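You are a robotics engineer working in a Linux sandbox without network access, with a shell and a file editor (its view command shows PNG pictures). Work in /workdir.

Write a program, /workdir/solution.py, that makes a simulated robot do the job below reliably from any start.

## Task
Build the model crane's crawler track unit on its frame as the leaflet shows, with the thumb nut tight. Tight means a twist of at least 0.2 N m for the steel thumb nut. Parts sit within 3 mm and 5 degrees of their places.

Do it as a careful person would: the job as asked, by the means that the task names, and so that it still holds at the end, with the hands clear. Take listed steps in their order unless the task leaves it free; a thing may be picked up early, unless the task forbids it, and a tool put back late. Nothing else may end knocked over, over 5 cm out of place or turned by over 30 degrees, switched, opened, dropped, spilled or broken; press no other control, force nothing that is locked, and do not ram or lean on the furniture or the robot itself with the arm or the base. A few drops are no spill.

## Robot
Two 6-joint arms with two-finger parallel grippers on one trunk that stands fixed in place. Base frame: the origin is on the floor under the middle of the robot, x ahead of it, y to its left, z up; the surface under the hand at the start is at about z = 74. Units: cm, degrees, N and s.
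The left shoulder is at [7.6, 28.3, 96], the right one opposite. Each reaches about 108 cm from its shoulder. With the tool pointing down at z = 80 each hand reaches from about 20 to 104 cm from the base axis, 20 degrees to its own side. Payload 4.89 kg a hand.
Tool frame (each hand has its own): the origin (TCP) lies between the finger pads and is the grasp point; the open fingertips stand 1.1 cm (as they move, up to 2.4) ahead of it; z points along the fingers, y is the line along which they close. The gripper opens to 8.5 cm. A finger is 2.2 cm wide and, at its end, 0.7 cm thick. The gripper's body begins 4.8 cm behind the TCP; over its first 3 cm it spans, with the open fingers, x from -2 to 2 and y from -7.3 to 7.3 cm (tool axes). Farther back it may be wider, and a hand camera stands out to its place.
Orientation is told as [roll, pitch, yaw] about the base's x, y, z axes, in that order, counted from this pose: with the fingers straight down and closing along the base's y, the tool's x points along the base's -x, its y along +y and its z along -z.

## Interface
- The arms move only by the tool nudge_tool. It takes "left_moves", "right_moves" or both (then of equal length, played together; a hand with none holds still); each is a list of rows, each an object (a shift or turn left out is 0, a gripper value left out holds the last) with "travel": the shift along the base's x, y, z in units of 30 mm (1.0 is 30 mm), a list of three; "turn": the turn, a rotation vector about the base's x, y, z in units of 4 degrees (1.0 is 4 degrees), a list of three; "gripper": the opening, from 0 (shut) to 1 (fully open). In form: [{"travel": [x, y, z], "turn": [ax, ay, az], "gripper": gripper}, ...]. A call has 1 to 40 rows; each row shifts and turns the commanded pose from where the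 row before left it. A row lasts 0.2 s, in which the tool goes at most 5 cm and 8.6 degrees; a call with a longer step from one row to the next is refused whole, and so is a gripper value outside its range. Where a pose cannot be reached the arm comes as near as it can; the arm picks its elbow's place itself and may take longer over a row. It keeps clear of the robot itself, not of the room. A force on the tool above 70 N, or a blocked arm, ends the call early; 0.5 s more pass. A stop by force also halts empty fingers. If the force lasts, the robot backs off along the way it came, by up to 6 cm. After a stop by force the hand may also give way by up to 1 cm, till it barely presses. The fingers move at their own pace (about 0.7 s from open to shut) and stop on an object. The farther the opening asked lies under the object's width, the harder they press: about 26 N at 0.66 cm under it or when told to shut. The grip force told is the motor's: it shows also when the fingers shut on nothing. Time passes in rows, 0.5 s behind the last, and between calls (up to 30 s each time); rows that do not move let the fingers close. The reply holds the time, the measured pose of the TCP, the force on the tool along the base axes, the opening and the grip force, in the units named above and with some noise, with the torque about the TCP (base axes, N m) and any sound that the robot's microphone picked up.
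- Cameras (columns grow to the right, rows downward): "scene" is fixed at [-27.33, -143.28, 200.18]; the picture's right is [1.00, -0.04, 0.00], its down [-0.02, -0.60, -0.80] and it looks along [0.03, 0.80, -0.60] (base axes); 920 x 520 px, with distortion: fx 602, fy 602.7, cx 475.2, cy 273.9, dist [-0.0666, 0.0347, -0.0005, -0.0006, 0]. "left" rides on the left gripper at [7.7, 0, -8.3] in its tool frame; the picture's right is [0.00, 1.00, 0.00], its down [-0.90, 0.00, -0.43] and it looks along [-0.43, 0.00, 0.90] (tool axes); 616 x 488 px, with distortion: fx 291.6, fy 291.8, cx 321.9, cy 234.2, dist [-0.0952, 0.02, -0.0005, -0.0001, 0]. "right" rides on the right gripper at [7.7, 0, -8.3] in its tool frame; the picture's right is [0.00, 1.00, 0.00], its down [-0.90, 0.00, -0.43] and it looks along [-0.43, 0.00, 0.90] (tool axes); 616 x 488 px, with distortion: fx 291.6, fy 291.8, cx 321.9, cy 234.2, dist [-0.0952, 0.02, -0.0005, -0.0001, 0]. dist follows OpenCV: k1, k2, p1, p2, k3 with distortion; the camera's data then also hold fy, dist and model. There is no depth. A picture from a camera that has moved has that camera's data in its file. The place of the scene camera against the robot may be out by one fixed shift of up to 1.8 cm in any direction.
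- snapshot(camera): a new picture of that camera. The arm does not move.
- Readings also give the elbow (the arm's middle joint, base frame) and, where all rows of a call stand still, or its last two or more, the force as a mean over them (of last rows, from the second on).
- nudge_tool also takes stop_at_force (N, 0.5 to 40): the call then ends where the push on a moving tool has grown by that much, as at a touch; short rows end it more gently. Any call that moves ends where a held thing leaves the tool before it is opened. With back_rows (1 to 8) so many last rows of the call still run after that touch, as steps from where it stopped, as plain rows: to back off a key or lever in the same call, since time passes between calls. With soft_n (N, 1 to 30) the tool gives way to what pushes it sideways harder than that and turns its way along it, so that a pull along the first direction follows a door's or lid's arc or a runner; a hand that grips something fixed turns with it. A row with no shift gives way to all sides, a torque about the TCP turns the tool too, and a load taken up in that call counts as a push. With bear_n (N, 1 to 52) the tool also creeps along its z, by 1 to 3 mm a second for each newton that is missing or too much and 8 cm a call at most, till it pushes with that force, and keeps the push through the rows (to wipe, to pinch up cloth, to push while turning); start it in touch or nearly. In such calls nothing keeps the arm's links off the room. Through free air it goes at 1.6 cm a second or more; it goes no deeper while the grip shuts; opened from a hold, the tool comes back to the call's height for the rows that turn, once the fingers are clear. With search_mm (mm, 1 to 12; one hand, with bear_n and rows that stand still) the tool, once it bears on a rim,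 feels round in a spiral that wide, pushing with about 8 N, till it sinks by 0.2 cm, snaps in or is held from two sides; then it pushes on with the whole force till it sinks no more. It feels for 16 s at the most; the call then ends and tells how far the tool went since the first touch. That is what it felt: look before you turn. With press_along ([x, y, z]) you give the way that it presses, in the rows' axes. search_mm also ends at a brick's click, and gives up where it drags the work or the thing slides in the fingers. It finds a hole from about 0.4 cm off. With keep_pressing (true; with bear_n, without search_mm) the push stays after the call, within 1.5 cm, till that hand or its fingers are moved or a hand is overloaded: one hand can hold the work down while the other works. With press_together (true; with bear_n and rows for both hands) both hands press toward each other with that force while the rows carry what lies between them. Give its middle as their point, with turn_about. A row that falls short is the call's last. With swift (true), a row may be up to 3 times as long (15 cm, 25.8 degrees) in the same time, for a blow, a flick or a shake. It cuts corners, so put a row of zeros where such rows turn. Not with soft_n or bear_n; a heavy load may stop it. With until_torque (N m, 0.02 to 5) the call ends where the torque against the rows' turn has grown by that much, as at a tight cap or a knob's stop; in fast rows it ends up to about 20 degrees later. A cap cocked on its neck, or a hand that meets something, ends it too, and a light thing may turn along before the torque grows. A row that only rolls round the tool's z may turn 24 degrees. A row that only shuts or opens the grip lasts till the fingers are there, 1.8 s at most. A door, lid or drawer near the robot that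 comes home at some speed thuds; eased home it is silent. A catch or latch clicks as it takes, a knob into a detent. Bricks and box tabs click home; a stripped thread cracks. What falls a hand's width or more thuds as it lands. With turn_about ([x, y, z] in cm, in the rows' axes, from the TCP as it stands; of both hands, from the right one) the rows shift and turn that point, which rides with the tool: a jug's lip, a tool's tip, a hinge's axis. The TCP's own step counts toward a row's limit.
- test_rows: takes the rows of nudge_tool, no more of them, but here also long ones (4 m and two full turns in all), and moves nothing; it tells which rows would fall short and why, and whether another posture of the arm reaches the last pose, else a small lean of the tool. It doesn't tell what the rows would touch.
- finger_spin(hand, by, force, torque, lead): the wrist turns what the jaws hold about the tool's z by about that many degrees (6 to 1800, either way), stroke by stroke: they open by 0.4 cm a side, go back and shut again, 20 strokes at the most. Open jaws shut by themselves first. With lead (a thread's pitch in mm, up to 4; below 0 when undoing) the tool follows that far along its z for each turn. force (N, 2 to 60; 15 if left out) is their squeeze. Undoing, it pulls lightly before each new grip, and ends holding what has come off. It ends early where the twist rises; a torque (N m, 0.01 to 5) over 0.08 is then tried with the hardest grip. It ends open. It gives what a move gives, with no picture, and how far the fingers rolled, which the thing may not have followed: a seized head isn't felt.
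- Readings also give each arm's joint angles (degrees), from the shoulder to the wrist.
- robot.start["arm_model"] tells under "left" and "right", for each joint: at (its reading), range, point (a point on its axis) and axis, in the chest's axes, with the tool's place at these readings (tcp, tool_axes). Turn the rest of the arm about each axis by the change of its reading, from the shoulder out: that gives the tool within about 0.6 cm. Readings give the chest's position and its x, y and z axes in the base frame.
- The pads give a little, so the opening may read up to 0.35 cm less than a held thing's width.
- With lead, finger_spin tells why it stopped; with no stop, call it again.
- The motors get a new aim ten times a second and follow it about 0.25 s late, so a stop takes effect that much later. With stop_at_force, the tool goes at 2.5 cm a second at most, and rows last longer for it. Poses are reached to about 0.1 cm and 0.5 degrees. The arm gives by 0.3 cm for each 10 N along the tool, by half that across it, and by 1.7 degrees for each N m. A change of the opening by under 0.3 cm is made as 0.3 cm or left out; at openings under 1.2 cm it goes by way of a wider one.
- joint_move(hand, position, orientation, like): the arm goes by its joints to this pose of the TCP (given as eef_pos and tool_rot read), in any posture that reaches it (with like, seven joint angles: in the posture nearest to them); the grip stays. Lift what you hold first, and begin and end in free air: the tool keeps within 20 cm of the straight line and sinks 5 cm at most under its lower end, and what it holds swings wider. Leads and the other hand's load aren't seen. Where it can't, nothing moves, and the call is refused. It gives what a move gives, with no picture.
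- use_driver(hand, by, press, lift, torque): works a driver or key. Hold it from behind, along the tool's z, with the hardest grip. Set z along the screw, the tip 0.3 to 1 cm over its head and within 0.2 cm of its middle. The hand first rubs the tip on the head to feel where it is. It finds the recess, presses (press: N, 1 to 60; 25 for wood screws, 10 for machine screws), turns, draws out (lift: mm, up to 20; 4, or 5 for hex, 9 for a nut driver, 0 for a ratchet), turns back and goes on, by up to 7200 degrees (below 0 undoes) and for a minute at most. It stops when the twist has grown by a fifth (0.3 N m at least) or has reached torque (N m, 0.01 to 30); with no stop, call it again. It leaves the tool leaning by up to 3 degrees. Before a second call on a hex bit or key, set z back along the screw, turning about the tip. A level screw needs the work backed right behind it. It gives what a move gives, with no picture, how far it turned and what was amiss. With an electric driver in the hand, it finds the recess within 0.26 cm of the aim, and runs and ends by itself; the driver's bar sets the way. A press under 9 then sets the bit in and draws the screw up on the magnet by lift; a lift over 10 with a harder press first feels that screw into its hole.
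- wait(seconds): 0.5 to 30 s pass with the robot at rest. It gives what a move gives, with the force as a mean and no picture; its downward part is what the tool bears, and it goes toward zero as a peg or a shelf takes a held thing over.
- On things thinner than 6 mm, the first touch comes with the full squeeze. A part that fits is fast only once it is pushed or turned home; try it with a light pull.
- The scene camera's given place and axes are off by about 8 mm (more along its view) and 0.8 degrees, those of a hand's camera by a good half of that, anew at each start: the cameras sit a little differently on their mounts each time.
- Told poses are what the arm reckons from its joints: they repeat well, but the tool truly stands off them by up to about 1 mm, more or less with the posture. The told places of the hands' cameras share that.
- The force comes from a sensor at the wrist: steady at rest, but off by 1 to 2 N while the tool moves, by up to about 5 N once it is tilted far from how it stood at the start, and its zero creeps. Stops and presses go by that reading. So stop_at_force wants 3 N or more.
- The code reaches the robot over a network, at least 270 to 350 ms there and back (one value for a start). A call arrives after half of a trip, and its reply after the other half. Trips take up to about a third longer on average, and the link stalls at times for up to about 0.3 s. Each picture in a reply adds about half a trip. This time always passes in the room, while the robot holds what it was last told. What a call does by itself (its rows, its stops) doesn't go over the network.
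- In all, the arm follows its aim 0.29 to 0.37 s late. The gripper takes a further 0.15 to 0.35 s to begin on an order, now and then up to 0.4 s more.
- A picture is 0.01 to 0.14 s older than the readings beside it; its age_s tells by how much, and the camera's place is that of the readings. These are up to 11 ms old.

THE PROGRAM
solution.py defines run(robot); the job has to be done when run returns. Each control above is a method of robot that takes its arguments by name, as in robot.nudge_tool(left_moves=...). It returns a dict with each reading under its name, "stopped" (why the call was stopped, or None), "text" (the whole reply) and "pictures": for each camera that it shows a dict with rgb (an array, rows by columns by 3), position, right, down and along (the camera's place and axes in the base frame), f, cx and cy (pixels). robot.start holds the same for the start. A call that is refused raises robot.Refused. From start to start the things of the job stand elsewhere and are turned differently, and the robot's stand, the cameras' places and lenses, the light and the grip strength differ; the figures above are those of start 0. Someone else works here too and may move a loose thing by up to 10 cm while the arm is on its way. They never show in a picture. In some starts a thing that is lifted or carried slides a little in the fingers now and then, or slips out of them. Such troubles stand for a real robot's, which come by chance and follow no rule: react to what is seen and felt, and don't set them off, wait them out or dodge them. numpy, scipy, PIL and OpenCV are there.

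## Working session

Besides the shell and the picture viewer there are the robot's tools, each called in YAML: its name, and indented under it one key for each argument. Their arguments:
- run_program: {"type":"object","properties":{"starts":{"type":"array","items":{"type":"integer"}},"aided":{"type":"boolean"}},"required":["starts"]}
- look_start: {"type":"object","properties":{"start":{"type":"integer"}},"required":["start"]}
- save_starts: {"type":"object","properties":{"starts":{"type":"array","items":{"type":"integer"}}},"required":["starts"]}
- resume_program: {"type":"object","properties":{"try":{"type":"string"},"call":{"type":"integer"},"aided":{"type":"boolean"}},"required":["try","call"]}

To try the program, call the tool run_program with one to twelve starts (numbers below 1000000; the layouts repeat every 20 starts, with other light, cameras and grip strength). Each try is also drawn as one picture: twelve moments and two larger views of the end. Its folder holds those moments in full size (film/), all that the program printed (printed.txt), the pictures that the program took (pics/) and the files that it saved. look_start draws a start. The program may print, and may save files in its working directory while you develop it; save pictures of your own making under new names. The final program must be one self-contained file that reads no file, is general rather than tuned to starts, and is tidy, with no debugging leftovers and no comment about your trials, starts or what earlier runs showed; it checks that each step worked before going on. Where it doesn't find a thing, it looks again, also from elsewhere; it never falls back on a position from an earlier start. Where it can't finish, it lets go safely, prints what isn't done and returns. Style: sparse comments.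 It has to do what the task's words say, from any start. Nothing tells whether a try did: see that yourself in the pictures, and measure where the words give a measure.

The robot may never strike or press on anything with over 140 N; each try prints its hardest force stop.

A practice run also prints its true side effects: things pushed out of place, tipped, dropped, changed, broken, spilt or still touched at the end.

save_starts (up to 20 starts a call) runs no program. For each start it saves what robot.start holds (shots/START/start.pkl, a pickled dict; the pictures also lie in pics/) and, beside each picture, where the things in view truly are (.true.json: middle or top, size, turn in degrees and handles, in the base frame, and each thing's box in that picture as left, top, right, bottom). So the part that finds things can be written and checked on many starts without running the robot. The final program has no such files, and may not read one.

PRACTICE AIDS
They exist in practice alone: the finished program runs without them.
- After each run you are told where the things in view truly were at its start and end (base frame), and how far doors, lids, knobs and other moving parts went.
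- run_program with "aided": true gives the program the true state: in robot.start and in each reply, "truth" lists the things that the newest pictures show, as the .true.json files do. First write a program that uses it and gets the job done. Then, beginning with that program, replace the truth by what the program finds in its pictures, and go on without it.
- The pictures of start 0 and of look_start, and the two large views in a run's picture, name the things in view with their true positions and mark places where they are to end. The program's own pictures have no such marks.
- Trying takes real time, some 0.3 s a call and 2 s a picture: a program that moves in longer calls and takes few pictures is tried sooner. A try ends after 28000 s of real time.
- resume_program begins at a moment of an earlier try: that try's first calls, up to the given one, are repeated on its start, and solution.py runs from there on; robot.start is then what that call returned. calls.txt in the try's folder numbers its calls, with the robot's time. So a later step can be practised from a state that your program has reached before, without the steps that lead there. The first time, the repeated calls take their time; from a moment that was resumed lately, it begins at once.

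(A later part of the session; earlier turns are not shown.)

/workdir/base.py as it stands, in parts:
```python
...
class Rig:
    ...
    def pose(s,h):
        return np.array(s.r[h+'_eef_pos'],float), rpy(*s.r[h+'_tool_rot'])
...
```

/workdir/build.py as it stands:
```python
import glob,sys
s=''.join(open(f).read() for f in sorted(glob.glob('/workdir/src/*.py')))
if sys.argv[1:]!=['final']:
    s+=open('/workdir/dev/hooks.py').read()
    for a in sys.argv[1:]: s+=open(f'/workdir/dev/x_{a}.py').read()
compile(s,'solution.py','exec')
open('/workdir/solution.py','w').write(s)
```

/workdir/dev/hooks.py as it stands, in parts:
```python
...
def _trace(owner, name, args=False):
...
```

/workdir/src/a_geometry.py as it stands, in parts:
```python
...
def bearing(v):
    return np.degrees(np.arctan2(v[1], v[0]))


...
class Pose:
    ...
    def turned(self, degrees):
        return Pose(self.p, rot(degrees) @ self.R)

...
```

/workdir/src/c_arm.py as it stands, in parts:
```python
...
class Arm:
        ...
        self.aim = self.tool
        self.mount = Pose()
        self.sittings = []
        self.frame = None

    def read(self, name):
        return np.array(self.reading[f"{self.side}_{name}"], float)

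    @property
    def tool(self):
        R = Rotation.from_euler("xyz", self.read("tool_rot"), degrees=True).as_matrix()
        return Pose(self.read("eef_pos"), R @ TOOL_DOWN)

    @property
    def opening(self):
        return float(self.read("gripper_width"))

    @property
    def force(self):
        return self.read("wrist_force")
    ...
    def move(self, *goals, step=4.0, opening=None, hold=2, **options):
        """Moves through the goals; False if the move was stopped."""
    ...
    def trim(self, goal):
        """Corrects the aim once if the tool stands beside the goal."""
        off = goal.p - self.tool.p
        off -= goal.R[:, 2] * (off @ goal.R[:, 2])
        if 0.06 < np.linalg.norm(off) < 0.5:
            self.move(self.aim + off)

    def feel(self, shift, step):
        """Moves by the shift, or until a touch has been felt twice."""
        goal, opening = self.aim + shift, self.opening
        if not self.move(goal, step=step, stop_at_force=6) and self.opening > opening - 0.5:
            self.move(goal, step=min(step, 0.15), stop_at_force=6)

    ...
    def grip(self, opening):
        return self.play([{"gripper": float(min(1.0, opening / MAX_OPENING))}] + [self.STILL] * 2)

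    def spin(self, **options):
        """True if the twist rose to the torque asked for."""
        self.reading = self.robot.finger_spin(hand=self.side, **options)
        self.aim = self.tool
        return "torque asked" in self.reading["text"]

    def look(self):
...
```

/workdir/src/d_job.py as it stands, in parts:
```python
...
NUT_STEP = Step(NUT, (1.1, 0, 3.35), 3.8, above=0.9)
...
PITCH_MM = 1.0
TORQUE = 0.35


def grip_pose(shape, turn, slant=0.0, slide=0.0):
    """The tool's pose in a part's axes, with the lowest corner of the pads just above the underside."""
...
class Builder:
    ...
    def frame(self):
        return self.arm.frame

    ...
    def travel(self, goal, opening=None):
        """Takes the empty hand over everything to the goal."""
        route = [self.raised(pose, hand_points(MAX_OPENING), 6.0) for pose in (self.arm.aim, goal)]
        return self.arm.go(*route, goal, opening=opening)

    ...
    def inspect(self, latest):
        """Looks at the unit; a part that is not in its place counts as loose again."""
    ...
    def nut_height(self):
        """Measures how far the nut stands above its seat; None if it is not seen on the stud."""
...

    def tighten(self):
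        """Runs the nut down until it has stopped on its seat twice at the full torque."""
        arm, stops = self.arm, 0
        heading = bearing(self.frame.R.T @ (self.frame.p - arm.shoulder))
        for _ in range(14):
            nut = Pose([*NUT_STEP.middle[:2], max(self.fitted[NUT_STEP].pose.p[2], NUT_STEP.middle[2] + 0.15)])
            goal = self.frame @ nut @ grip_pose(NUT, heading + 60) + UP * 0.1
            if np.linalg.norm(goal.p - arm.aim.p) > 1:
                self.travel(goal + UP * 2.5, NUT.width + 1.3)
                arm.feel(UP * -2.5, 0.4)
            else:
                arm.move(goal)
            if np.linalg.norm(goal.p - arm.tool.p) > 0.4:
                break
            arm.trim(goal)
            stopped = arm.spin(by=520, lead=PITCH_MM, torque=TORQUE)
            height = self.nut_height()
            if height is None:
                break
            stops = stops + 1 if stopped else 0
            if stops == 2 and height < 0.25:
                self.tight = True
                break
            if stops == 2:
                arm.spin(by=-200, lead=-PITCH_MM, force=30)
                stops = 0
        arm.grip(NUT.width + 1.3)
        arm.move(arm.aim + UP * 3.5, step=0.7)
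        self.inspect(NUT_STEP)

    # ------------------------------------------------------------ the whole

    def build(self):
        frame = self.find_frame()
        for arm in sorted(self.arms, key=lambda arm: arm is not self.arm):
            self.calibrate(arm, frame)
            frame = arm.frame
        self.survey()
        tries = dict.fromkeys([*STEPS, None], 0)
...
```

```bash
cd /workdir && cat src/b_vision.py src/bb_finding.py
```

```text
# ---------------------------------------------------------------- vision

WOOD = np.array([200.0, 162.0, 105.0])


def classify(rgb):
    hue, sat, val = np.moveaxis(cv2.cvtColor(rgb.astype(np.float32) / 255, cv2.COLOR_RGB2HSV), -1, 0)
    return {"wood": (hue > 24) & (hue < 55) & (sat > 0.2) & (sat < 0.65) & (val > 0.3),
            "green": (hue > 85) & (hue < 160) & (sat > 0.15) & (val > 0.1),
            "orange": (hue > 8) & (hue < 30) & (sat > np.where(hue < 25, 0.45, 0.68)),
            "yellow": (hue > 35) & (hue < 65) & (sat > np.where(hue > 42, 0.5, 0.65)) & (val > 0.4),
            "black": (val < 0.5) & (sat < 0.45) & (np.abs(hue - 140) > 60),
            "grey": (sat < 0.3) & (val > 0.15)}


class View:
    """A picture with its camera. The mount corrects the camera's told pose."""
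    BINS = 8

    def __init__(self, picture, mount=Pose()):
        self.rgb = np.ascontiguousarray(picture["rgb"])
        self.size = np.array(self.rgb.shape[1::-1])
        u, _, vt = np.linalg.svd(np.array([picture["right"], picture["down"], picture["along"]], float).T)
        self.told = Pose(picture["position"], u @ vt)
        self.camera = self.told @ mount
        self.focal = np.array([picture["f"], picture.get("fy", picture["f"])])
        self.centre = np.array([picture["cx"], picture["cy"]])
        self.dist = np.array(picture.get("dist", np.zeros(5)), float)
        self.free = np.zeros(self.rgb.shape[:2], np.uint8)
        self.free[4:-4, 4:-4] = 1
        self.tool = None
        smooth = cv2.GaussianBlur(self.rgb.astype(np.float32), (0, 0), 0.6)
        self.gx, self.gy = (cv2.Scharr(smooth, cv2.CV_32F, *d) / 32 for d in ((1, 0), (0, 1)))
        self.noise = float(np.median(np.linalg.norm(self.gx, axis=2)))

    def project(self, X):
        q = self.camera.local(X)
        x, y = (q[..., k] / np.maximum(q[..., 2], 0.5) for k in (0, 1))
        k1, k2, p1, p2, k3 = self.dist
        r = np.minimum(x * x + y * y, 4.0)
        bent = [x * k + 2 * p1 * x * y + p2 * (r + 2 * x * x), y * k + 2 * p2 * x * y + p1 * (r + 2 * y * y)]
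        return np.stack(bent, -1) * self.focal + self.centre

    def project_edges(self, X, T):
        uv = self.project(X)
        t = unit(self.project(X + 0.01 * T) - uv)
        return uv, np.c_[t[:, 1], -t[:, 0]]

    def mask_hand(self, tool, opening):
        self.tool = tool
        for points in finger_slabs(opening) + [PALM]:
            hull = cv2.convexHull(np.rint(self.project(tool(points))).astype(np.int32))
            cv2.fillConvexPoly(self.free, hull, 0)
            cv2.polylines(self.free, [hull], True, 0, 7)

    def pixels(self, X):
        uv = np.clip(np.rint(self.project(X)), 0, self.size - 1).astype(int)
        return uv[..., 1], uv[..., 0]

    def shows(self, X):
        return self.free[self.pixels(X)] > 0

    def faces(self, pose):
        """A part seen edge on is two lines, which prove nothing."""
        return abs(unit(self.camera.p - pose.p) @ pose.R[:, 2]) > 0.2

    @cached_property
    def colours(self):
        """A mask for each colour, with the light judged from the wood in the picture."""
        rgb = cv2.GaussianBlur(self.rgb, (0, 0), 1.0)
        wood = classify(rgb)["wood"]
        return classify(rgb * WOOD / np.median(rgb[wood], 0) if wood.mean() > 0.03 else rgb)

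    @cached_property
    def response(self):
        """For each direction, how clearly an edge runs that way near each pixel."""
        xx, xy, yy = ((a * b).sum(2) for a, b in ((self.gx, self.gx), (self.gx, self.gy), (self.gy, self.gy)))
        strength = np.sqrt(xx + yy)
        crest = (strength / (cv2.dilate(strength, np.ones((3, 3))) + 1e-3)) ** 4
        weight = np.clip((strength - 2 * self.noise) / (4 + 2 * self.noise), 0, 1) * crest * self.free
        angle = 0.5 * np.arctan2(2 * xy, xx - yy)
        maps = [weight * np.cos(angle - np.pi * k / self.BINS) ** 8 for k in range(self.BINS)]
        return np.array([cv2.GaussianBlur(cv2.dilate(m, np.ones((3, 3))), (0, 0), 0.8) for m in maps])


class Match:
    """The picture edges that lie within reach (pixels) of a body's visible edges."""

    def __init__(self, view, body, others, reach):
        local, T = body.shape.edges(body.pose.local(view.camera.p))
        X = body.pose(local)
        sight = X[:, None] + unit(view.camera.p - X)[:, None] * np.arange(0.2, 6, 0.15)[:, None]
        unhidden = (body.distance(sight).min(1) > -0.03) & view.faces(body.pose)
        shown = unhidden & view.shows(X) & (clearance(sight, others, 0.1).min(1) > 0.05)
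        self.view, self.possible, self.shown = view, unhidden.sum(), shown.sum()
        uv, n = view.project_edges(X, T @ body.pose.R.T)
        steps = np.arange(-reach - 0.75, reach + 0.76, 0.25)
        scan = (uv[:, None] + steps[:, None] * n[:, None]).astype(np.float32)
        gx, gy = (cv2.remap(g, scan[..., 0], scan[..., 1], cv2.INTER_CUBIC) for g in (view.gx, view.gy))
        nx, ny = n.T[:, :, None, None]
        across, aslant = np.linalg.norm(gx * nx + gy * ny, axis=2), np.linalg.norm(gx * ny - gy * nx, axis=2)
        mid = across[:, 3:-3]
        peak = (mid >= across[:, 2:-4]) & (mid >= across[:, 4:-2])
        peak &= (mid > 1.5 + 2 * view.noise) & (mid > 1.7 * aslant[:, 3:-3])
        merit = peak * np.sqrt(mid) * np.exp(-(steps[3:-3] / reach) ** 2)
        row, k = np.arange(len(X)), merit.argmax(1) + 3
        a, b, c = across[row, k - 3], across[row, k], across[row, k + 3]
        offset = steps[k] + np.clip(0.375 * (a - c) / np.minimum(a - 2 * b + c, -1e-6), -0.5, 0.5)
        found = shown & peak.any(1)
        self.local, self.normals, self.seen = local[found], n[found], (uv + offset[:, None] * n)[found]

    def errors(self, pose):
        return ((self.view.project(pose(self.local)) - self.seen) * self.normals).sum(1)


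def agreement(matches, pose):
    good = sum((np.abs(m.errors(pose)) < 0.9).sum() for m in matches)
    return good / max(sum(m.shown for m in matches), 0.4 * sum(m.possible for m in matches), 25 * len(matches))


def solve(errors, sigma, scale):
    """Robust least squares over pixel errors, with a Gaussian prior on the step."""
    def residuals(x):
        e = errors(x * sigma) / scale
        return np.r_[np.sign(e) * np.sqrt(np.log1p(e * e)), x]
    return least_squares(residuals, np.zeros(len(sigma)), max_nfev=10).x * sigma


LEVEL = np.array([1.0, 1.0, 0.04, 0.1, 0.1, 20.0])
SNUG = np.array([0.1, 0.1, 0.3, 1.0, 1.0, 5.0])
FREE = np.array([1.0, 1.0, 0.5, 10.0, 10.0, 20.0])


def refine(body, views, others=(), sigma=FREE, axes=np.eye(3), reaches=(4, 2.5, 1.5, 1.5)):
    """Fits a body to the edges in the views; sigma is its freedom along and about the axes."""
    def stepped(x):
        return (pose + axes @ x[:3]).turned(axes @ x[3:])

    pose = body.pose
    for reach in reaches:
        matches = [Match(view, Body(body.shape, pose), others, reach) for view in views]
        pose = stepped(solve(lambda x: np.concatenate([m.errors(stepped(x)) for m in matches]), sigma, reach / 3))
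    return Body(body.shape, pose, agreement(matches, pose))


def grid(half, step, first=EX, second=EY):
    a, b = np.meshgrid(*[np.arange(-half, half + 1e-6, step)] * 2)
    return a.reshape(-1, 1) * first + b.reshape(-1, 1) * second


def search(shape, poses, shifts, views, keep=4):
    """Tries each pose at each shift and returns the bodies that fit best."""
    found = []
    for pose in poses:
        total, count = np.zeros(len(shifts)), 0
        for view in (view for view in views if view.faces(pose)):
            X, T = shape.edges(pose.local(view.camera.p))
            stride = 1 + 2 * (len(X) // 300)
            X, T = pose(X[::stride]), T[::stride] @ pose.R.T
            uv, n = view.project_edges(X, T)
            moved = view.project(pose.p + shifts) - view.project(pose.p)
            width, height = view.size
            way = np.rint(np.arctan2(n[:, 1], n[:, 0]) / np.pi * view.BINS).astype(int) % view.BINS
            shown = view.shows(X)
            index = (way * width * height + np.rint(uv).astype(int) @ (1, width))[shown]
            total += view.response.take(index[:, None] + np.rint(moved).astype(int) @ (1, width), mode="clip").sum(0)
            count += max(shown.sum(), 0.6 * len(X))
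        found.append(Body(shape, pose + shifts[total.argmax()], total.max() / max(count, 25 * len(views))))
    return sorted(found, key=lambda body: -body.score)[:keep]


def best(bodies):
    return max(bodies, key=lambda body: body.score)


def calibrate(views, frame):
    """Finds the camera's mount and the frame's pose together."""
    def apply(x):
        new = mount @ Pose(x[:3], rot(x[3:6]))
        for view in views:
            view.camera = view.told @ new
        return new, (frame + x[6:9]).turned(x[9:])

    def errors(x):
        pose = apply(x)[1]
        return np.concatenate([m.errors(pose) for m in matches])

    mount, matches = Pose(), []
    for view in views:
        view.camera = view.told
        poses = [(frame + UP * z).turned(UP * a) for z in np.arange(-1.2, 1.3, 0.2) for a in (-2, -1, 0, 1, 2)]
        rough = search(FRAME, poses, grid(2.4, 0.1), [view], 1)[0]
        alone = refine(rough, [view], (), np.array([1, 1, 1, 0.5, 0.5, 3]))
        matches.append(Match(view, alone, (), 1.5))
    sigma = np.array([0.6, 0.6, 0.6, 0.5, 0.5, 0.5, 1, 1, 1, 0.05, 0.05, 3])
    for scale in (20, 4, 1):
        mount, frame = apply(solve(errors, sigma, scale))
    for reach in (2.5, 1.5, 1.5):
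        matches = [Match(view, Body(FRAME, frame), (), reach) for view in views]
        mount, frame = apply(solve(errors, sigma, reach / 3))
    return mount, Body(FRAME, frame, agreement(matches, frame))


# ---------------------------------------------------------------- finding things

PLAN_CELL = 0.2
SURE, LIKELY = 0.7, 0.5


def plan_points(low, high, z, cell=PLAN_CELL):
    x, y = np.meshgrid(np.arange(low[0], high[0], cell), np.arange(low[1], high[1], cell))
    return np.stack([x, y, np.full_like(x, z)], -1)


def spot_frame(view, height):
    low = np.array([15.0, -70.0])
    P = plan_points(low, (115, 70), height)
    green, wood = ((view.colours[colour] * view.free)[view.pixels(P)] for colour in ("green", "wood"))
    found = []
    for outline in cv2.findContours(green, cv2.RETR_EXTERNAL, cv2.CHAIN_APPROX_NONE)[0]:
        middle, size, angle = cv2.minAreaRect(outline)
        width, length = np.sort(size) * PLAN_CELL
        around = cv2.drawContours(np.zeros_like(green), [outline], 0, 1, 20) > 0
        if 15.5 < length < 21.5 and 4.5 < width < 8 and wood[around].mean() > 0.25:
            yaw = angle + (90 if size[0] > size[1] else 0)
            poses = [Pose([*(low + PLAN_CELL * np.array(middle)), height + z], rot(UP * (yaw + a)))
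                     for z in np.arange(-3, 3.1, 0.4) for a in (-2, -1, 0, 1, 2)]
            rough = search(FRAME, poses, grid(2.0, 0.12), [view], 1)[0].pose
            sides = [Body(FRAME, rough.turned(UP * a)) for a in (0, 180)]
            found += [refine(side, [view], sigma=np.array([1, 1, 1, 0.1, 0.1, 3])) for side in sides]
    return best(found) if found and best(found).score > 0.5 else None


class Plan:
    """A map round the frame of where the views agree on each colour."""

    def __init__(self, views, frame):
        Q = plan_points((-32, -42), (BOARD_HIGH[0] + 3, 42), 0)
        on_board = ((Q > BOARD_LOW) & (Q < BOARD_HIGH))[..., :2].all(-1)
        Q[..., 2] = np.where(on_board, BOARD_HIGH[2], BOARD_LOW[2]) + 0.9
        self.frame, self.points = frame, frame(Q)
        masks = [self.masks(view) for view in views]
        count = np.maximum(sum(view.shows(self.points) * 1.0 for view in views), 1.5)
        self.share = {colour: sum(m[colour] for m in masks) / count for colour in masks[0]}

    def masks(self, view):
        pixels = view.pixels(self.points)
        masks = {colour: (mask * view.free)[pixels] for colour, mask in view.colours.items()}
        edges = np.array([response[pixels] for response in view.response])
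        # The table is grey as well, so grey counts only where edges run both ways.
        near = np.array([cv2.GaussianBlur(e * e * masks["grey"], (0, 0), 0.6 / PLAN_CELL) for e in edges])
        masks["grey"] = masks["grey"] * np.minimum(1, 3 * np.minimum(*np.split(near, 2)).sum(0))
        masks["black"] &= edges.max(0) > 0.3
        return masks

    def guesses(self, shape, known, count):
        """Poses at which the shape's colour fills its footprint, likeliest first."""
        share = self.share[shape.colour].astype(np.float32)
        for body in known:
            if body.shape.colour == shape.colour:
                share[body.distance(self.points) < 0.7] = 0
        patch = plan_points([-shape.radius] * 2, [shape.radius + PLAN_CELL] * 2, 0)
        turns = np.arange(0, 180 if shape.is_long else 1, 4)
        prints = [(shape.distance(patch @ rot(UP * a)) < 0.1).astype(np.float32) for a in turns]
        fills = np.array([cv2.filter2D(share, -1, p / p.sum(), borderType=cv2.BORDER_CONSTANT) for p in prints])
        for _ in range(count):
            k, row, column = np.unravel_index(fills.argmax(), fills.shape)
            if fills[k, row, column] < 0.1:
                return
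            point = self.points[row, column]
            yield Pose(point, self.frame.R @ rot(UP * turns[k]))
            fills[:, np.linalg.norm(self.points - point, axis=-1) < 2.2] = 0


def climb(body, views):
    """Turns and shifts a roughly placed body for as long as it fits better."""
    shifts = np.vstack([grid(0.24, 0.08) + UP * z for z in np.arange(-0.3, 0.31, 0.1)])
    turns = np.vstack([np.zeros(3), np.eye(3), -np.eye(3)]) / (*body.shape.half[::-1], body.shape.radius)
    for step in (0.4, 0.2, 0.1):
        for _ in range(5):
            poses = [body.pose @ Pose(R=rot(np.degrees(step * turn))) for turn in turns]
            last, body = body, search(body.shape, poses, shifts, views, 1)[0]
            if body.score < last.score + 0.003:
                break
    return body


def respin(body, views):
    """Finds how far a body is turned about its own axis."""
    shape = body.shape
    spins = range(0, max(shape.period, 1), 180 if shape.is_long else 3)
    return search(shape, [body.pose @ Pose(R=rot(UP * a)) for a in spins], grid(0.06, 0.03), views, 1)[0]


def polish(body, views, frame, others):
    """Fits a roughly placed body closely. It scores less if it is of the wrong colour, floats or sinks in."""
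    shape = body.shape
    body = refine(respin(climb(body, views), views), views, others)
    if body.pose.tilt < (1.5 if shape.is_long else 5):
        level = body.pose.turned(swing(body.pose.R[:, 2], frame.R[:, 2] * np.sign(body.pose.R[2, 2])))
        level = refine(Body(shape, level), views, others, LEVEL, reaches=(2, 1.5))
        body = level if level.score > body.score - 0.05 else body
    gap = clearance(body.pose(shape.hull), others).min()
    inside = body.pose(shape.walls[0] - 0.2 * np.cross(shape.walls[1], UP))
    tint = max(view.colours[shape.colour][view.pixels(inside)].mean() for view in views)
    body.score -= np.clip(abs(gap) - 0.3, 0, 0.5) + 0.5 * max(0.0, 0.6 - tint) + (clearance(inside, others) < 0).mean()
    return body


def fit(shape, guess, views, frame, others, enough=SURE):
    """Finds how a part lies near the guess: as guessed, flat, leaning, on its rim or upside down."""
    def resting(turns):
        return [frame @ Pose(middle + UP * (z - (shape.hull @ R[2]).min()), R) for R in turns for z in levels]

    def bears(level):
        below, above = (clearance(frame(middle + grid(3.0, 0.3) + UP * (level + z)), others) for z in (-0.25, 0.25))
        return ((below < 0) & (above > 0)).any()

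    middle = frame.local(guess.p) * (1, 1, 0)
    levels = [z for z in (BOARD_LOW[2], BOARD_HIGH[2], 0, TRACK.height, TRACK.height + GUARD.height) if bears(z)]
    spin = bearing(frame.R.T @ guess.R[:, 0])
    spins = spin + np.arange(-10, 11, 2) if shape.is_long else np.arange(0, min(shape.period, 60) + 1, 7.5)
    stages = [([guess] + resting([rot(UP * a) for a in spins]), 1)]
    if shape.is_long:
        leans = [rot([tip, roll, 0]) for tip in range(-20, 21, 5) for roll in (-30, -15, 0, 15, 30)] + [rot(EY * 90)]
        stages.append((resting([rot(UP * a) @ lean for a in spins[1::2] for lean in leans]), 3))
    else:
        spins = (0, 10, 20) if shape is SPROCKET else (0,)
        for tilts in (20, 32, 44, 58), (90, 180):
            leans = [rot([*polar(tilt, way), 0]) for tilt in tilts for way in range(0, 360, 10 if tilt == 90 else 30)]
            stages.append((resting([lean @ rot(UP * a) for a in spins for lean in leans]), 3))
    found = []
    for poses, keep in stages:
        found += [polish(body, views, frame, others) for body in search(shape, poses, grid(1.5, 0.1), views, keep)]
        if best(found).score > enough:
            break
    return best(found)


def nearest_views(views, point, count=4):
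    around = point + grid(1.0, 1.0)
    showing = [view for view in views if view.shows(around).mean() > 0.6]
    return sorted(showing, key=lambda view: np.linalg.norm(view.camera.p - point))[:count]


def find_parts(shapes, views, frame, known):
    """Returns the parts that were found, and the doubtful sightings."""
    plan, found, doubtful = Plan(views, frame), [], []
    for shape in sorted(shapes, key=lambda shape: -shape.radius):
        count, enough = (7, SURE) if shape.colour == "grey" else (3, LIKELY)
        tried = []
        for guess in plan.guesses(shape, known + found, count):
            near = nearest_views(views, guess.p)
            if near:
                tried.append(fit(shape, guess, near, frame, known + found, enough))
                if tried[-1].score > enough:
                    break
        tried.sort(key=lambda body: -body.score)
        if tried and tried[0].score > LIKELY:
            found.append(tried.pop(0))
        for body in tried:
            rivals = [other.pose.p for other in doubtful if other.shape is shape] + [other.pose.p for other in found]
            if body.score > 0.2 and all(np.linalg.norm(body.pose.p - p) > 1.5 for p in rivals):
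                doubtful.append(body)
    return found, doubtful
```

```bash
cd /workdir && cat dev/hooks.py dev/x_trace.py; ls dev runs; cat chk.py hl.sh; tail -60 solution.py
```

```text
# ================= dev hooks
import pickle, traceback, time as _time
np.set_printoptions(precision=3, suppress=True, linewidth=200)
_LOG = open('log.txt', 'w')
_S = dict(n=0, truth={}, t=0, depth=0, b=None)
def log(*a): print(f"[{_S['n']} {_S['t']:.0f}]", *a, file=_LOG, flush=True)
def _fmt(x):
    if isinstance(x, Body): return f"{x.shape.name} {_fmt(x.pose)} s={x.score:.2f}"
    if isinstance(x, Pose):
        R = x.R if x.R[2, 2] > 0 else TOOL_DOWN @ x.R
        return f"{x.p} n={np.degrees(R[:2,2]).round(1)} yaw={bearing(R[:,0]):.1f}"
    if isinstance(x, (list, tuple)): return '(' + ', '.join(map(_fmt, x)) + ')'
    if isinstance(x, View): return f"view{getattr(x,'n','')}"
    if isinstance(x, Arm): return x.side
    if isinstance(x, Shape): return x.name
    if isinstance(x, Step): return f'step{STEPS.index(x)}'
    if isinstance(x, float): return f"{x:.3f}"
    return str(x)
class _Proxy:
    def __init__(s, r):
        s.r = r; s.start = r.start; s.Refused = r.Refused; s._truth(r.start)
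    def _truth(s, r):
        by = {}
        for t in r.get('truth') or []: by.setdefault(t['name'], []).append(t)
        _S['truth'].update(by); _S['last'] = by
    def __getattr__(s, name):
        def f(**k):
            _S['n'] += 1
            try: r = getattr(s.r, name)(**k)
            except s.Refused as e:
                log('REFUSED', name, e); raise
            _S['t'] = r.get('t', _S['t'])
            if name == 'snapshot': s._truth(r)
            elif name == 'test_rows': log('  test_rows', r['text'])
            else:
                h = k.get('hand') or ('left' if 'left_moves' in k else 'right')
                extra = [l for l in r['text'].split('\n') if not l.startswith(('left_', 'right_', 'chest', 't:', 'left joints', 'right joints'))]
                opts = {a: b for a, b in k.items() if not a.endswith('_moves')}
                log('  .', name[:5], h[0], opts or '', r[h + '_eef_pos'], r[h + '_tool_rot'], 'F', r[h + '_wrist_force'], 'M', r[h + '_wrist_torque'], 'w', r[h + '_gripper_width'], r[h + '_grasp_force'], extra or '')
            return r
        return f
def _trace(owner, name, args=False):
    g = globals()
    fn = getattr(owner, name, None) if owner else g.get(name)
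    if fn is None: return
    def w(*a, **k):
        _S['depth'] += 1
        t = _time.process_time()
        try: r = fn(*a, **k)
        finally: _S['depth'] -= 1
        t = _time.process_time() - t
        log(name, _fmt(a[1:]) if args else '', '->', _fmt(r), f'cpu{t:.0f}' if t > 3 else '')
        return r
    if owner: setattr(owner, name, w)
    else: g[name] = w
_look = Arm.look
def _look2(self):
    v = _look(self); v.n = _S['n']
    pic = dict(png=cv2.imencode('.png', v.rgb)[1], position=v.told.p, right=v.told.R[:, 0], down=v.told.R[:, 1], along=v.told.R[:, 2], f=v.focal[0], fy=v.focal[1], cx=v.centre[0], cy=v.centre[1], dist=v.dist)
    P = lambda p: None if p is None else (p.p, p.R)
    b = _S['b']
    pickle.dump(dict(pic=pic, mount=P(self.mount), tool=P(v.tool), opening=self.opening, frame=P(self.frame), side=self.side, truth=_S.get('last'),
                     loose=[(x.shape.name, P(x.pose)) for x in b.loose], fitted=[(x.shape.name, P(x.pose)) for x in b.fitted.values()], held=b.held and (b.held.shape.name, P(b.held.pose)),
                     stack=[f.name for f in traceback.extract_stack()[-12:-1] if f.name != 'w']), open(f"v{v.n:04d}.pkl", 'wb'))
    log('  look', self.side[0])
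    return v
Arm.look = _look2
_init = Builder.__init__
def _init2(self, robot):
    _init(self, robot); _S['b'] = self
Builder.__init__ = _init2
_run = run
def run(robot):
    try: _run(_Proxy(robot))
    except Exception:
        log(traceback.format_exc()); raise
    finally: log('cpu', _time.process_time())
_NAMES = {'drive sprocket': SPROCKET, 'idler wheel': IDLER, 'road wheel': ROAD_WHEEL, 'crawler track': TRACK, 'guard plate': GUARD, 'steel thumb nut': NUT}
def _truth_body(t, frame):
    sh = _NAMES[t['name']]; c = np.array(t['centre']); q = frame.local(c)
    R = rot(EY * t['tilt'] * (1 if q[0] > 5 else -1)) @ rot(UP * (t['yaw'] + (90 if sh.is_long else 0)))
    return Body(sh, Pose(c, R))
for _n in ('spot_frame', 'calibrate', 'find_parts'): _trace(None, _n)
_refine = refine
def refine(*a, **k):
    r = _refine(*a, **k); who = traceback.extract_stack()[-2].name
    if who in ('inspect', 'pick', 'measure_held', 'nut_height'):
        log('   refine', who, _fmt(r.on(_S['b'].frame.inverse())))
    return r
_mh = Builder.measure_held
def _mh2(self):
    a = _fmt(self.held); r = _mh(self); log('HELD', a, '=>', _fmt(self.held), r); return r
Builder.measure_held = _mh2
for _n in ('plan_pick', 'pick', 'plan_seat', 'locate', 'insert', 'attempt', 'lay_down', 'plan_lay_down', 'carry', 'nut_height', 'tighten', 'inspect'): _trace(Builder, _n, _n in ('locate', 'attempt', 'insert'))
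dev:
hooks.py
lib.py
m1.py
m2.py
m3.py
s1.py
s10.py
s2.py
s3.py
s4.py
s5.py
s6.py
s7.py
s8.py
s9.py
t1.py
t2.py
t3.py
v0.py
x0.npy
x_aided.py
x_collect.py
x_grid.py
x_offsets.py
x_trace.py

runs:
002_start0
003_start0
004_start0
005_start0
006_start16
006_start7
007_start1
007_start10
007_start15
007_start17
007_start18
007_start19
007_start2
007_start29
007_start3
007_start4
007_start8
007_start9
008_start2
008_start9
009_start17
009_start18
009_start2
009_start9
010_start18
011_start2
012_start18
013_start18
"""brief per-run digest from log.txt"""
import sys,re,glob
for d in sorted(sum([glob.glob(f'/workdir/runs/{a}*') for a in sys.argv[1:]],[]),key=lambda d:(d[14:17],int(d.split('start')[1]))):
    L=open(d+'/log.txt').read().split('\n'); out=[]; cur=''
    for l in L:
        if 'find_parts' in l: cur+='V'
        if 'locate' in l and '-> None' in l: cur+='?'
        if 'plan_pick  -> None' in l: cur+='N'
        if '] pick  -> False' in l: cur+='p'
        if 'left the tool' in l: cur+='D'
        if 'search_mm' in l: cur+='w'
        if '] lay_down' in l: cur+='L'
        if 'REFUSED' in l: cur+='R'
        if 'carry  -> False' in l and not cur.endswith('D'): cur+='c'
        if 'stopped in row' in l and not any(k in l for k in('left the tool','as much as was asked','it sank and')): cur+='!'
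        if 'nut_height  ->' in l: cur+=' '+l.split('->')[1].strip()[:4]
        if 'rose to the torque' in l: cur+=' T'
        m=re.search(r'\[(\d+) .*attempt \(step(\d)',l)
        if m: out.append(f"{'SIRrTGN'[int(m.group(2))]}"+(f":{cur}@{m.group(1)}" if cur.strip('w') else cur)); cur=''
    print(d[14:],' '.join(out),cur,'|',L[-2][:22])
#!/bin/bash
# high-level log: hl.sh run [from to]
awk -v a=${2:-0} -v b=${3:-99999} '{n=substr($1,2)+0} n>=a&&n<=b' /workdir/runs/$1/log.txt | grep -v "  look\|\. nudge.*[0-9] $" | sed "s/  */ /g; s/, /,/g; s/ \. nudge//; s/'//g; s/stop_at_force/saf/; s/the commanded pose.*//; s/\(\.[0-9][0-9]\)[0-9]/\1/g; s/drive //g; s/ wheel//g; s/crawler //g; s/thumb //g" | cut -c1-260
import numpy as np
def run(robot):
    s=robot.start
    side='left' if s['left_eef_pos'][2]<90 else 'right'
    S={"travel":[0,0,0]}
    R=[s]
    def go(rows,**k):
        R[0]=robot.nudge_tool(**{side+'_moves':rows},**k); return R[0]
    def nut():
        T={t['name']:t for t in robot.snapshot(camera=side)['truth']}
        return T['steel thumb nut']['yaw']-T['guard plate']['yaw']-90
    def show():
        r=R[0]
        return f"{nut():.0f}({r[side+'_wrist_torque'][2]:.2f}{'*' if r['stopped'] else ''})"
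    def home(yaw,z=81.45):
        r=R[0]; d=(np.array([58.58,1.45,z])-r[side+'_eef_pos'])/3
        go([{"travel":(d/12).tolist(),"turn":[0,0,(yaw-r[side+'_tool_rot'][2])/4/30]}]*12+[{"turn":[0,0,(yaw-r[side+'_tool_rot'][2])/4/30]}]*18+[S,S])
    def roll(deg,per,**k):
        n=int(np.ceil(abs(deg)/per)); return go([{"turn":[0,0,-deg/4/n]}]*n,**k)
    shut=lambda: go([{"gripper":0},S]); opn=lambda: go([{"gripper":0.45},S])
    def reset():
        home(-30); shut()
        for _ in range(3):
            y=nut()
            if abs(y+20)<5: break
            roll(y+20,20)
        opn(); return show()
    for name,per,z in (('fast',23,81.45),('mid',8,81.45),('slow',2.5,81.45),('fasthigh',23,81.9),('fastlow',23,81.2)):
        out=[name,reset()]
        for k in range(3):
            home(50,z); shut(); roll(95,per); out.append(show()); opn()
        print(*out)
    for F in (20,35):
        out=['press',F,reset()]
        for k in range(2):
            home(50,83); go([{"gripper":1.3/8.5},S,S]); home(50,82.55)
            go([S]*8,bear_n=F); out.append(R[0][side+'_wrist_force'][2]); roll(60,3,bear_n=F); out.append(show()); out.append(R[0][side+'_gripper_width'])
            home(-10,83); opn()
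        print(*out)
```

```bash
cd /workdir && grep -h "finge" runs/009_*/log.txt | sed 's/.*\[\x27/[/' | cut -c1-330 | head -24; for d in runs/01[0-3]*; do echo $d; head -c 1500 $d/printed.txt; done
```

```text
[fingers rolled: 520.0', 'strokes: 4']
[fingers rolled: 520.0', 'strokes: 4']
[fingers rolled: 520.0', 'strokes: 4']
[fingers rolled: 520.0', 'strokes: 4']
[fingers rolled: 131.0', 'strokes: 4', 'stopped: the twist at the wrist rose to the torque asked for']
[fingers rolled: 520.0', 'strokes: 5']
[fingers rolled: 37.0', 'strokes: 2', 'stopped: the twist at the wrist rose to the torque asked for']
[fingers rolled: 28.0', 'strokes: 2', 'stopped: the twist at the wrist rose to the torque asked for']
[fingers rolled: 520.0', 'strokes: 4']
[fingers rolled: 520.0', 'strokes: 4']
[fingers rolled: 520.0', 'strokes: 4']
[fingers rolled: 520.0', 'strokes: 4']
[fingers rolled: 520.0', 'strokes: 4']
[fingers rolled: 520.0', 'strokes: 7']
[fingers rolled: 520.0', 'strokes: 6']
[fingers rolled: 304.0', 'strokes: 4', 'stopped: it turns too hard, or the strokes slip, at about 0.29 N m']
[fingers rolled: 520.0', 'strokes: 8']
[fingers rolled: 520.0', 'strokes: 6']
[fingers rolled: 520.0', 'strokes: 4']
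[fingers rolled: 520.0', 'strokes: 6']
[fingers rolled: 520.0', 'strokes: 4']
[fingers rolled: 520.0', 'strokes: 4']
[fingers rolled: 520.0', 'strokes: 4']
[fingers rolled: 520.0', 'strokes: 4']
runs/010_start18
40:0.00 22.0 -50:0.00 -50:-0.02
50:-0.01 21.7 48:-0.11* 46:0.04 43:0.05 40:0.04 37:0.02 34:0.01 31:0.07 28:0.11 25:0.08 22:0.11 19:0.15 16:0.18 13:0.14 10:0.13 7:0.12 [-0.5, 0.2, 0.6] 7:-0.01
106:0.02 22.0 106:-0.03* 104:0.16 101:0.15 98:0.13 95:0.10 92:0.11 88:0.08 86:0.04 82:-0.01 80:0.08 77:0.13 74:0.19 71:0.22 67:0.14 65:0.11 [0.0, -0.2, 0.4] 64:-0.03
164:-0.03 21.9 164:-0.07* 162:0.19 159:0.15 155:0.14 152:0.11 150:0.11 146:0.05 144:0.04 140:0.00 137:0.08 134:0.15 132:0.22 129:0.16 126:0.15 122:0.12 [0.1, -0.7, 1.4] 122:-0.03
runs/011_start2
{'name': 'steel thumb nut', 'centre': [58.6, 11.5, 79.3], 'size': [2.6, 2.6, 1.4], 'yaw': 6.0, 'tilt': 0, 'foot_top_z': [78.6, 80.0]}
-31/6:0.01 37.8 -78/-41:-0.02 -82/-45:0.03 -86/-49:0.02 -90/-53:0.03 -94/-57:0.03 -98/-60:0.04 -102/-64:0.05 -106/-68:0.07 -110/-72:0.08 -114/-76:0.13 -118/-76:0.06 -122/-78:0.15 -126/-81:0.18 -130/-84:0.22 -134/-87:0.18 -138/-90:0.28 -142/-93:0.26 -146/-96:0.36 -150/-97:0.35 -154/-98:0.32 -158/-98:0.26 -162/-98:0.21 -166/-98:0.15 -170/-98:0.06 -174/-98:0.21 -178/-99:0.38 178/-99:0.37 178/-99:0.00
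0.25 -122/-99:0.02* 0.0 the twist at the wrist rose to the torque asked for
0.3 -126/-99:0.01* 0.0 the twist at the wrist rose to the torque asked for
0.35 -148/-100:0.01* 20.0 the twist at the wrist rose to the torque asked for
0.35 -90/-100:0.01* 0.0 the twist at the wrist rose to the torque asked for
0.45 -119/-101:0.02 90.0 None
0.6 -149/-102:0.00 90.0 None
runs/012_start18
t671 -60/45
0.2 t698 18/-54 82.0 3 the twist at the wrist rose to the torque asked for [58.56, 1.44, 81.45]
0.25 t731 16/-55 180.0 4 the twist at the wrist rose to the torque asked for [58.56, 1.44, 81.42]
0.25 t764 15/-56 178.0 4 the twist at the wrist rose to the torque asked for [58.52, 1.42, 81.44]
0.25 t798 14/-57 180.0 4 the twist at the wrist rose to the torque asked for [58.67, 1.46, 81.43]
0.3 t823 -66/-58 260.0 3 None [58.53, 1.47, 81.43]
0.3 t858 34/-59 260.0 3 None [58.54, 1.5, 81.38]
0.3 t882 -46/-60 260.0 3 None [58.54, 1.45, 81.45]
0.35 t908 -125/-60 260.0 2 None [58.56, 1.49, 81.4]
0.35 t942 -25/-61 260.0 3 None [58.56, 1.5, 81.39]
0.25 t988 -116/-62 260.0 5 None [58.57, 1.52, 81.38]
runs/013_start18
fast -20(0.00) -54(0.23) -54(0.24) -55(0.25)
mid -20(-0.01) -53(0.22) -54(0.23) -55(0.23)
slow -20(-0.02) -53(0.18) -55(0.25) -56(0.20)
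fasthigh -20(-0.02) -54(0.23) -55(0.24) -55(0.24)
fastlow -20(-0.01) -54(0.24) -56(0.27) -56(0.26)
press 20 -20(-0.02) 20.3 -44(0.17) 1.36 19.5 -46(0.17) 1.33
press 35 -20(0.00) 34.5 -49(0.32) 1.39 36.4 -50(0.47) 2.55
```

```bash
cd /workdir && python3 - <<'EOF'
import re
p='src/d_job.py'; s=open(p).read()
a=s.index('    def tighten(self):'); b=s.index('    # ------------------------------------------------------------ the whole')
s=s[:a]+'''    def straddle(self, height):
        """Sets the open fingers round the nut, which stands so high above its seat."""
        arm = self.arm
        heading = bearing(self.frame.R.T @ (self.frame.p - arm.shoulder))
        goal = self.frame @ Pose(NUT_STEP.middle + UP * height) @ grip_pose(NUT, heading + 60)
        if np.linalg.norm(goal.p - arm.aim.p) > 1:
            self.travel(goal + UP * 2.5, NUT.width + 1.3)
            arm.feel(UP * -2.5, 0.4)
        else:
            arm.move(goal)
        arm.trim(goal)
        return np.linalg.norm(goal.p - arm.tool.p) < 0.4

    def run_down(self):
        """Spins the nut down the stud; True once it seems to be on its seat."""
        height = self.fitted[NUT_STEP].pose.p[2] - NUT_STEP.middle[2]
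        for _ in range(10):
            if not self.straddle(max(height, 0.15) + 0.1):
                break
            stopped = self.arm.spin(by=520, lead=PITCH_MM, torque=SEATED)
            before, height = height, self.nut_height()
            if height is None:
                break
            if height < 0.2 and (stopped or before < 0.08):
                return True
            if stopped and before - height < 0.03:
                self.arm.spin(by=-200, lead=-PITCH_MM, force=30)
        return False

    def nip_up(self):
        """Turns the seated nut hard; True if it bears the twist. Pads that slip gain a little with each stroke."""
        twists = [0.0, 0.0]
        while len(twists) < 10 and min(twists[-2:]) < AMPLE and self.straddle(0.0):
            twists.append(self.arm.wring(AMPLE))
            if twists[-1] < SEATED:
                return False
        return sorted(twists)[-2] > TIGHT

    def tighten(self):
        for _ in range(4):
            if self.tight or not self.run_down():
                break
            self.tight = self.nip_up()
        self.arm.grip(NUT.width + 1.3)
        self.arm.move(self.arm.aim + UP * 3.5, step=0.7)
        self.inspect(NUT_STEP)

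'''+s[b:]
s=s.replace('TORQUE = 0.35\n','SEATED, TIGHT, AMPLE = 0.12, 0.21, 0.3  # N m\n')
open(p,'w').write(s)
p='src/c_arm.py'; s=open(p).read()
s=s.replace('''    @property
    def force(self):
        return self.read("wrist_force")
''','''    @property
    def twist(self):
        return self.read("wrist_torque")[2]
''')
s=s.replace('''        """True if the twist rose to the torque asked for."""
        self.reading = self.robot.finger_spin(hand=self.side, **options)
        self.aim = self.tool
        return "torque asked" in self.reading["text"]
''','''        """Spins what lies between the fingers; True if it met resistance."""
        self.reading = self.robot.finger_spin(hand=self.side, **options)
        self.aim = self.tool
        return bool(self.reading["stopped"])

    def wring(self, enough):
        """One clockwise stroke with the hardest grip; returns the greatest twist that it met."""
        opening, zero, greatest = self.opening, self.twist, 0.0
        self.grip(0)
        for turn in [40] + [5] * 6:
            self.move(self.aim.turned(UP * -turn))
            greatest = max(greatest, self.twist - zero)
            if greatest > enough:
                break
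        self.grip(opening)
        return greatest
''')
open(p,'w').write(s)
s=open('dev/x_trace.py').read()
s+="_trace(Arm, 'wring')\n"
open('dev/x_trace.py','w').write(s)
s=open('chk.py').read()
s=s.replace("        if 'rose to the torque' in l: cur+=' T'\n","        if 'rose to the torque' in l: cur+=' T'\n        if 'too hard' in l: cur+=' H'\n        if '] wring' in l: cur+=' ~'+l.split('->')[1].strip()[1:4]\n")
open('chk.py','w').write(s)
EOF
grep -n "\.force" src/*.py; python3 build.py trace
```

```text
(no output)
```

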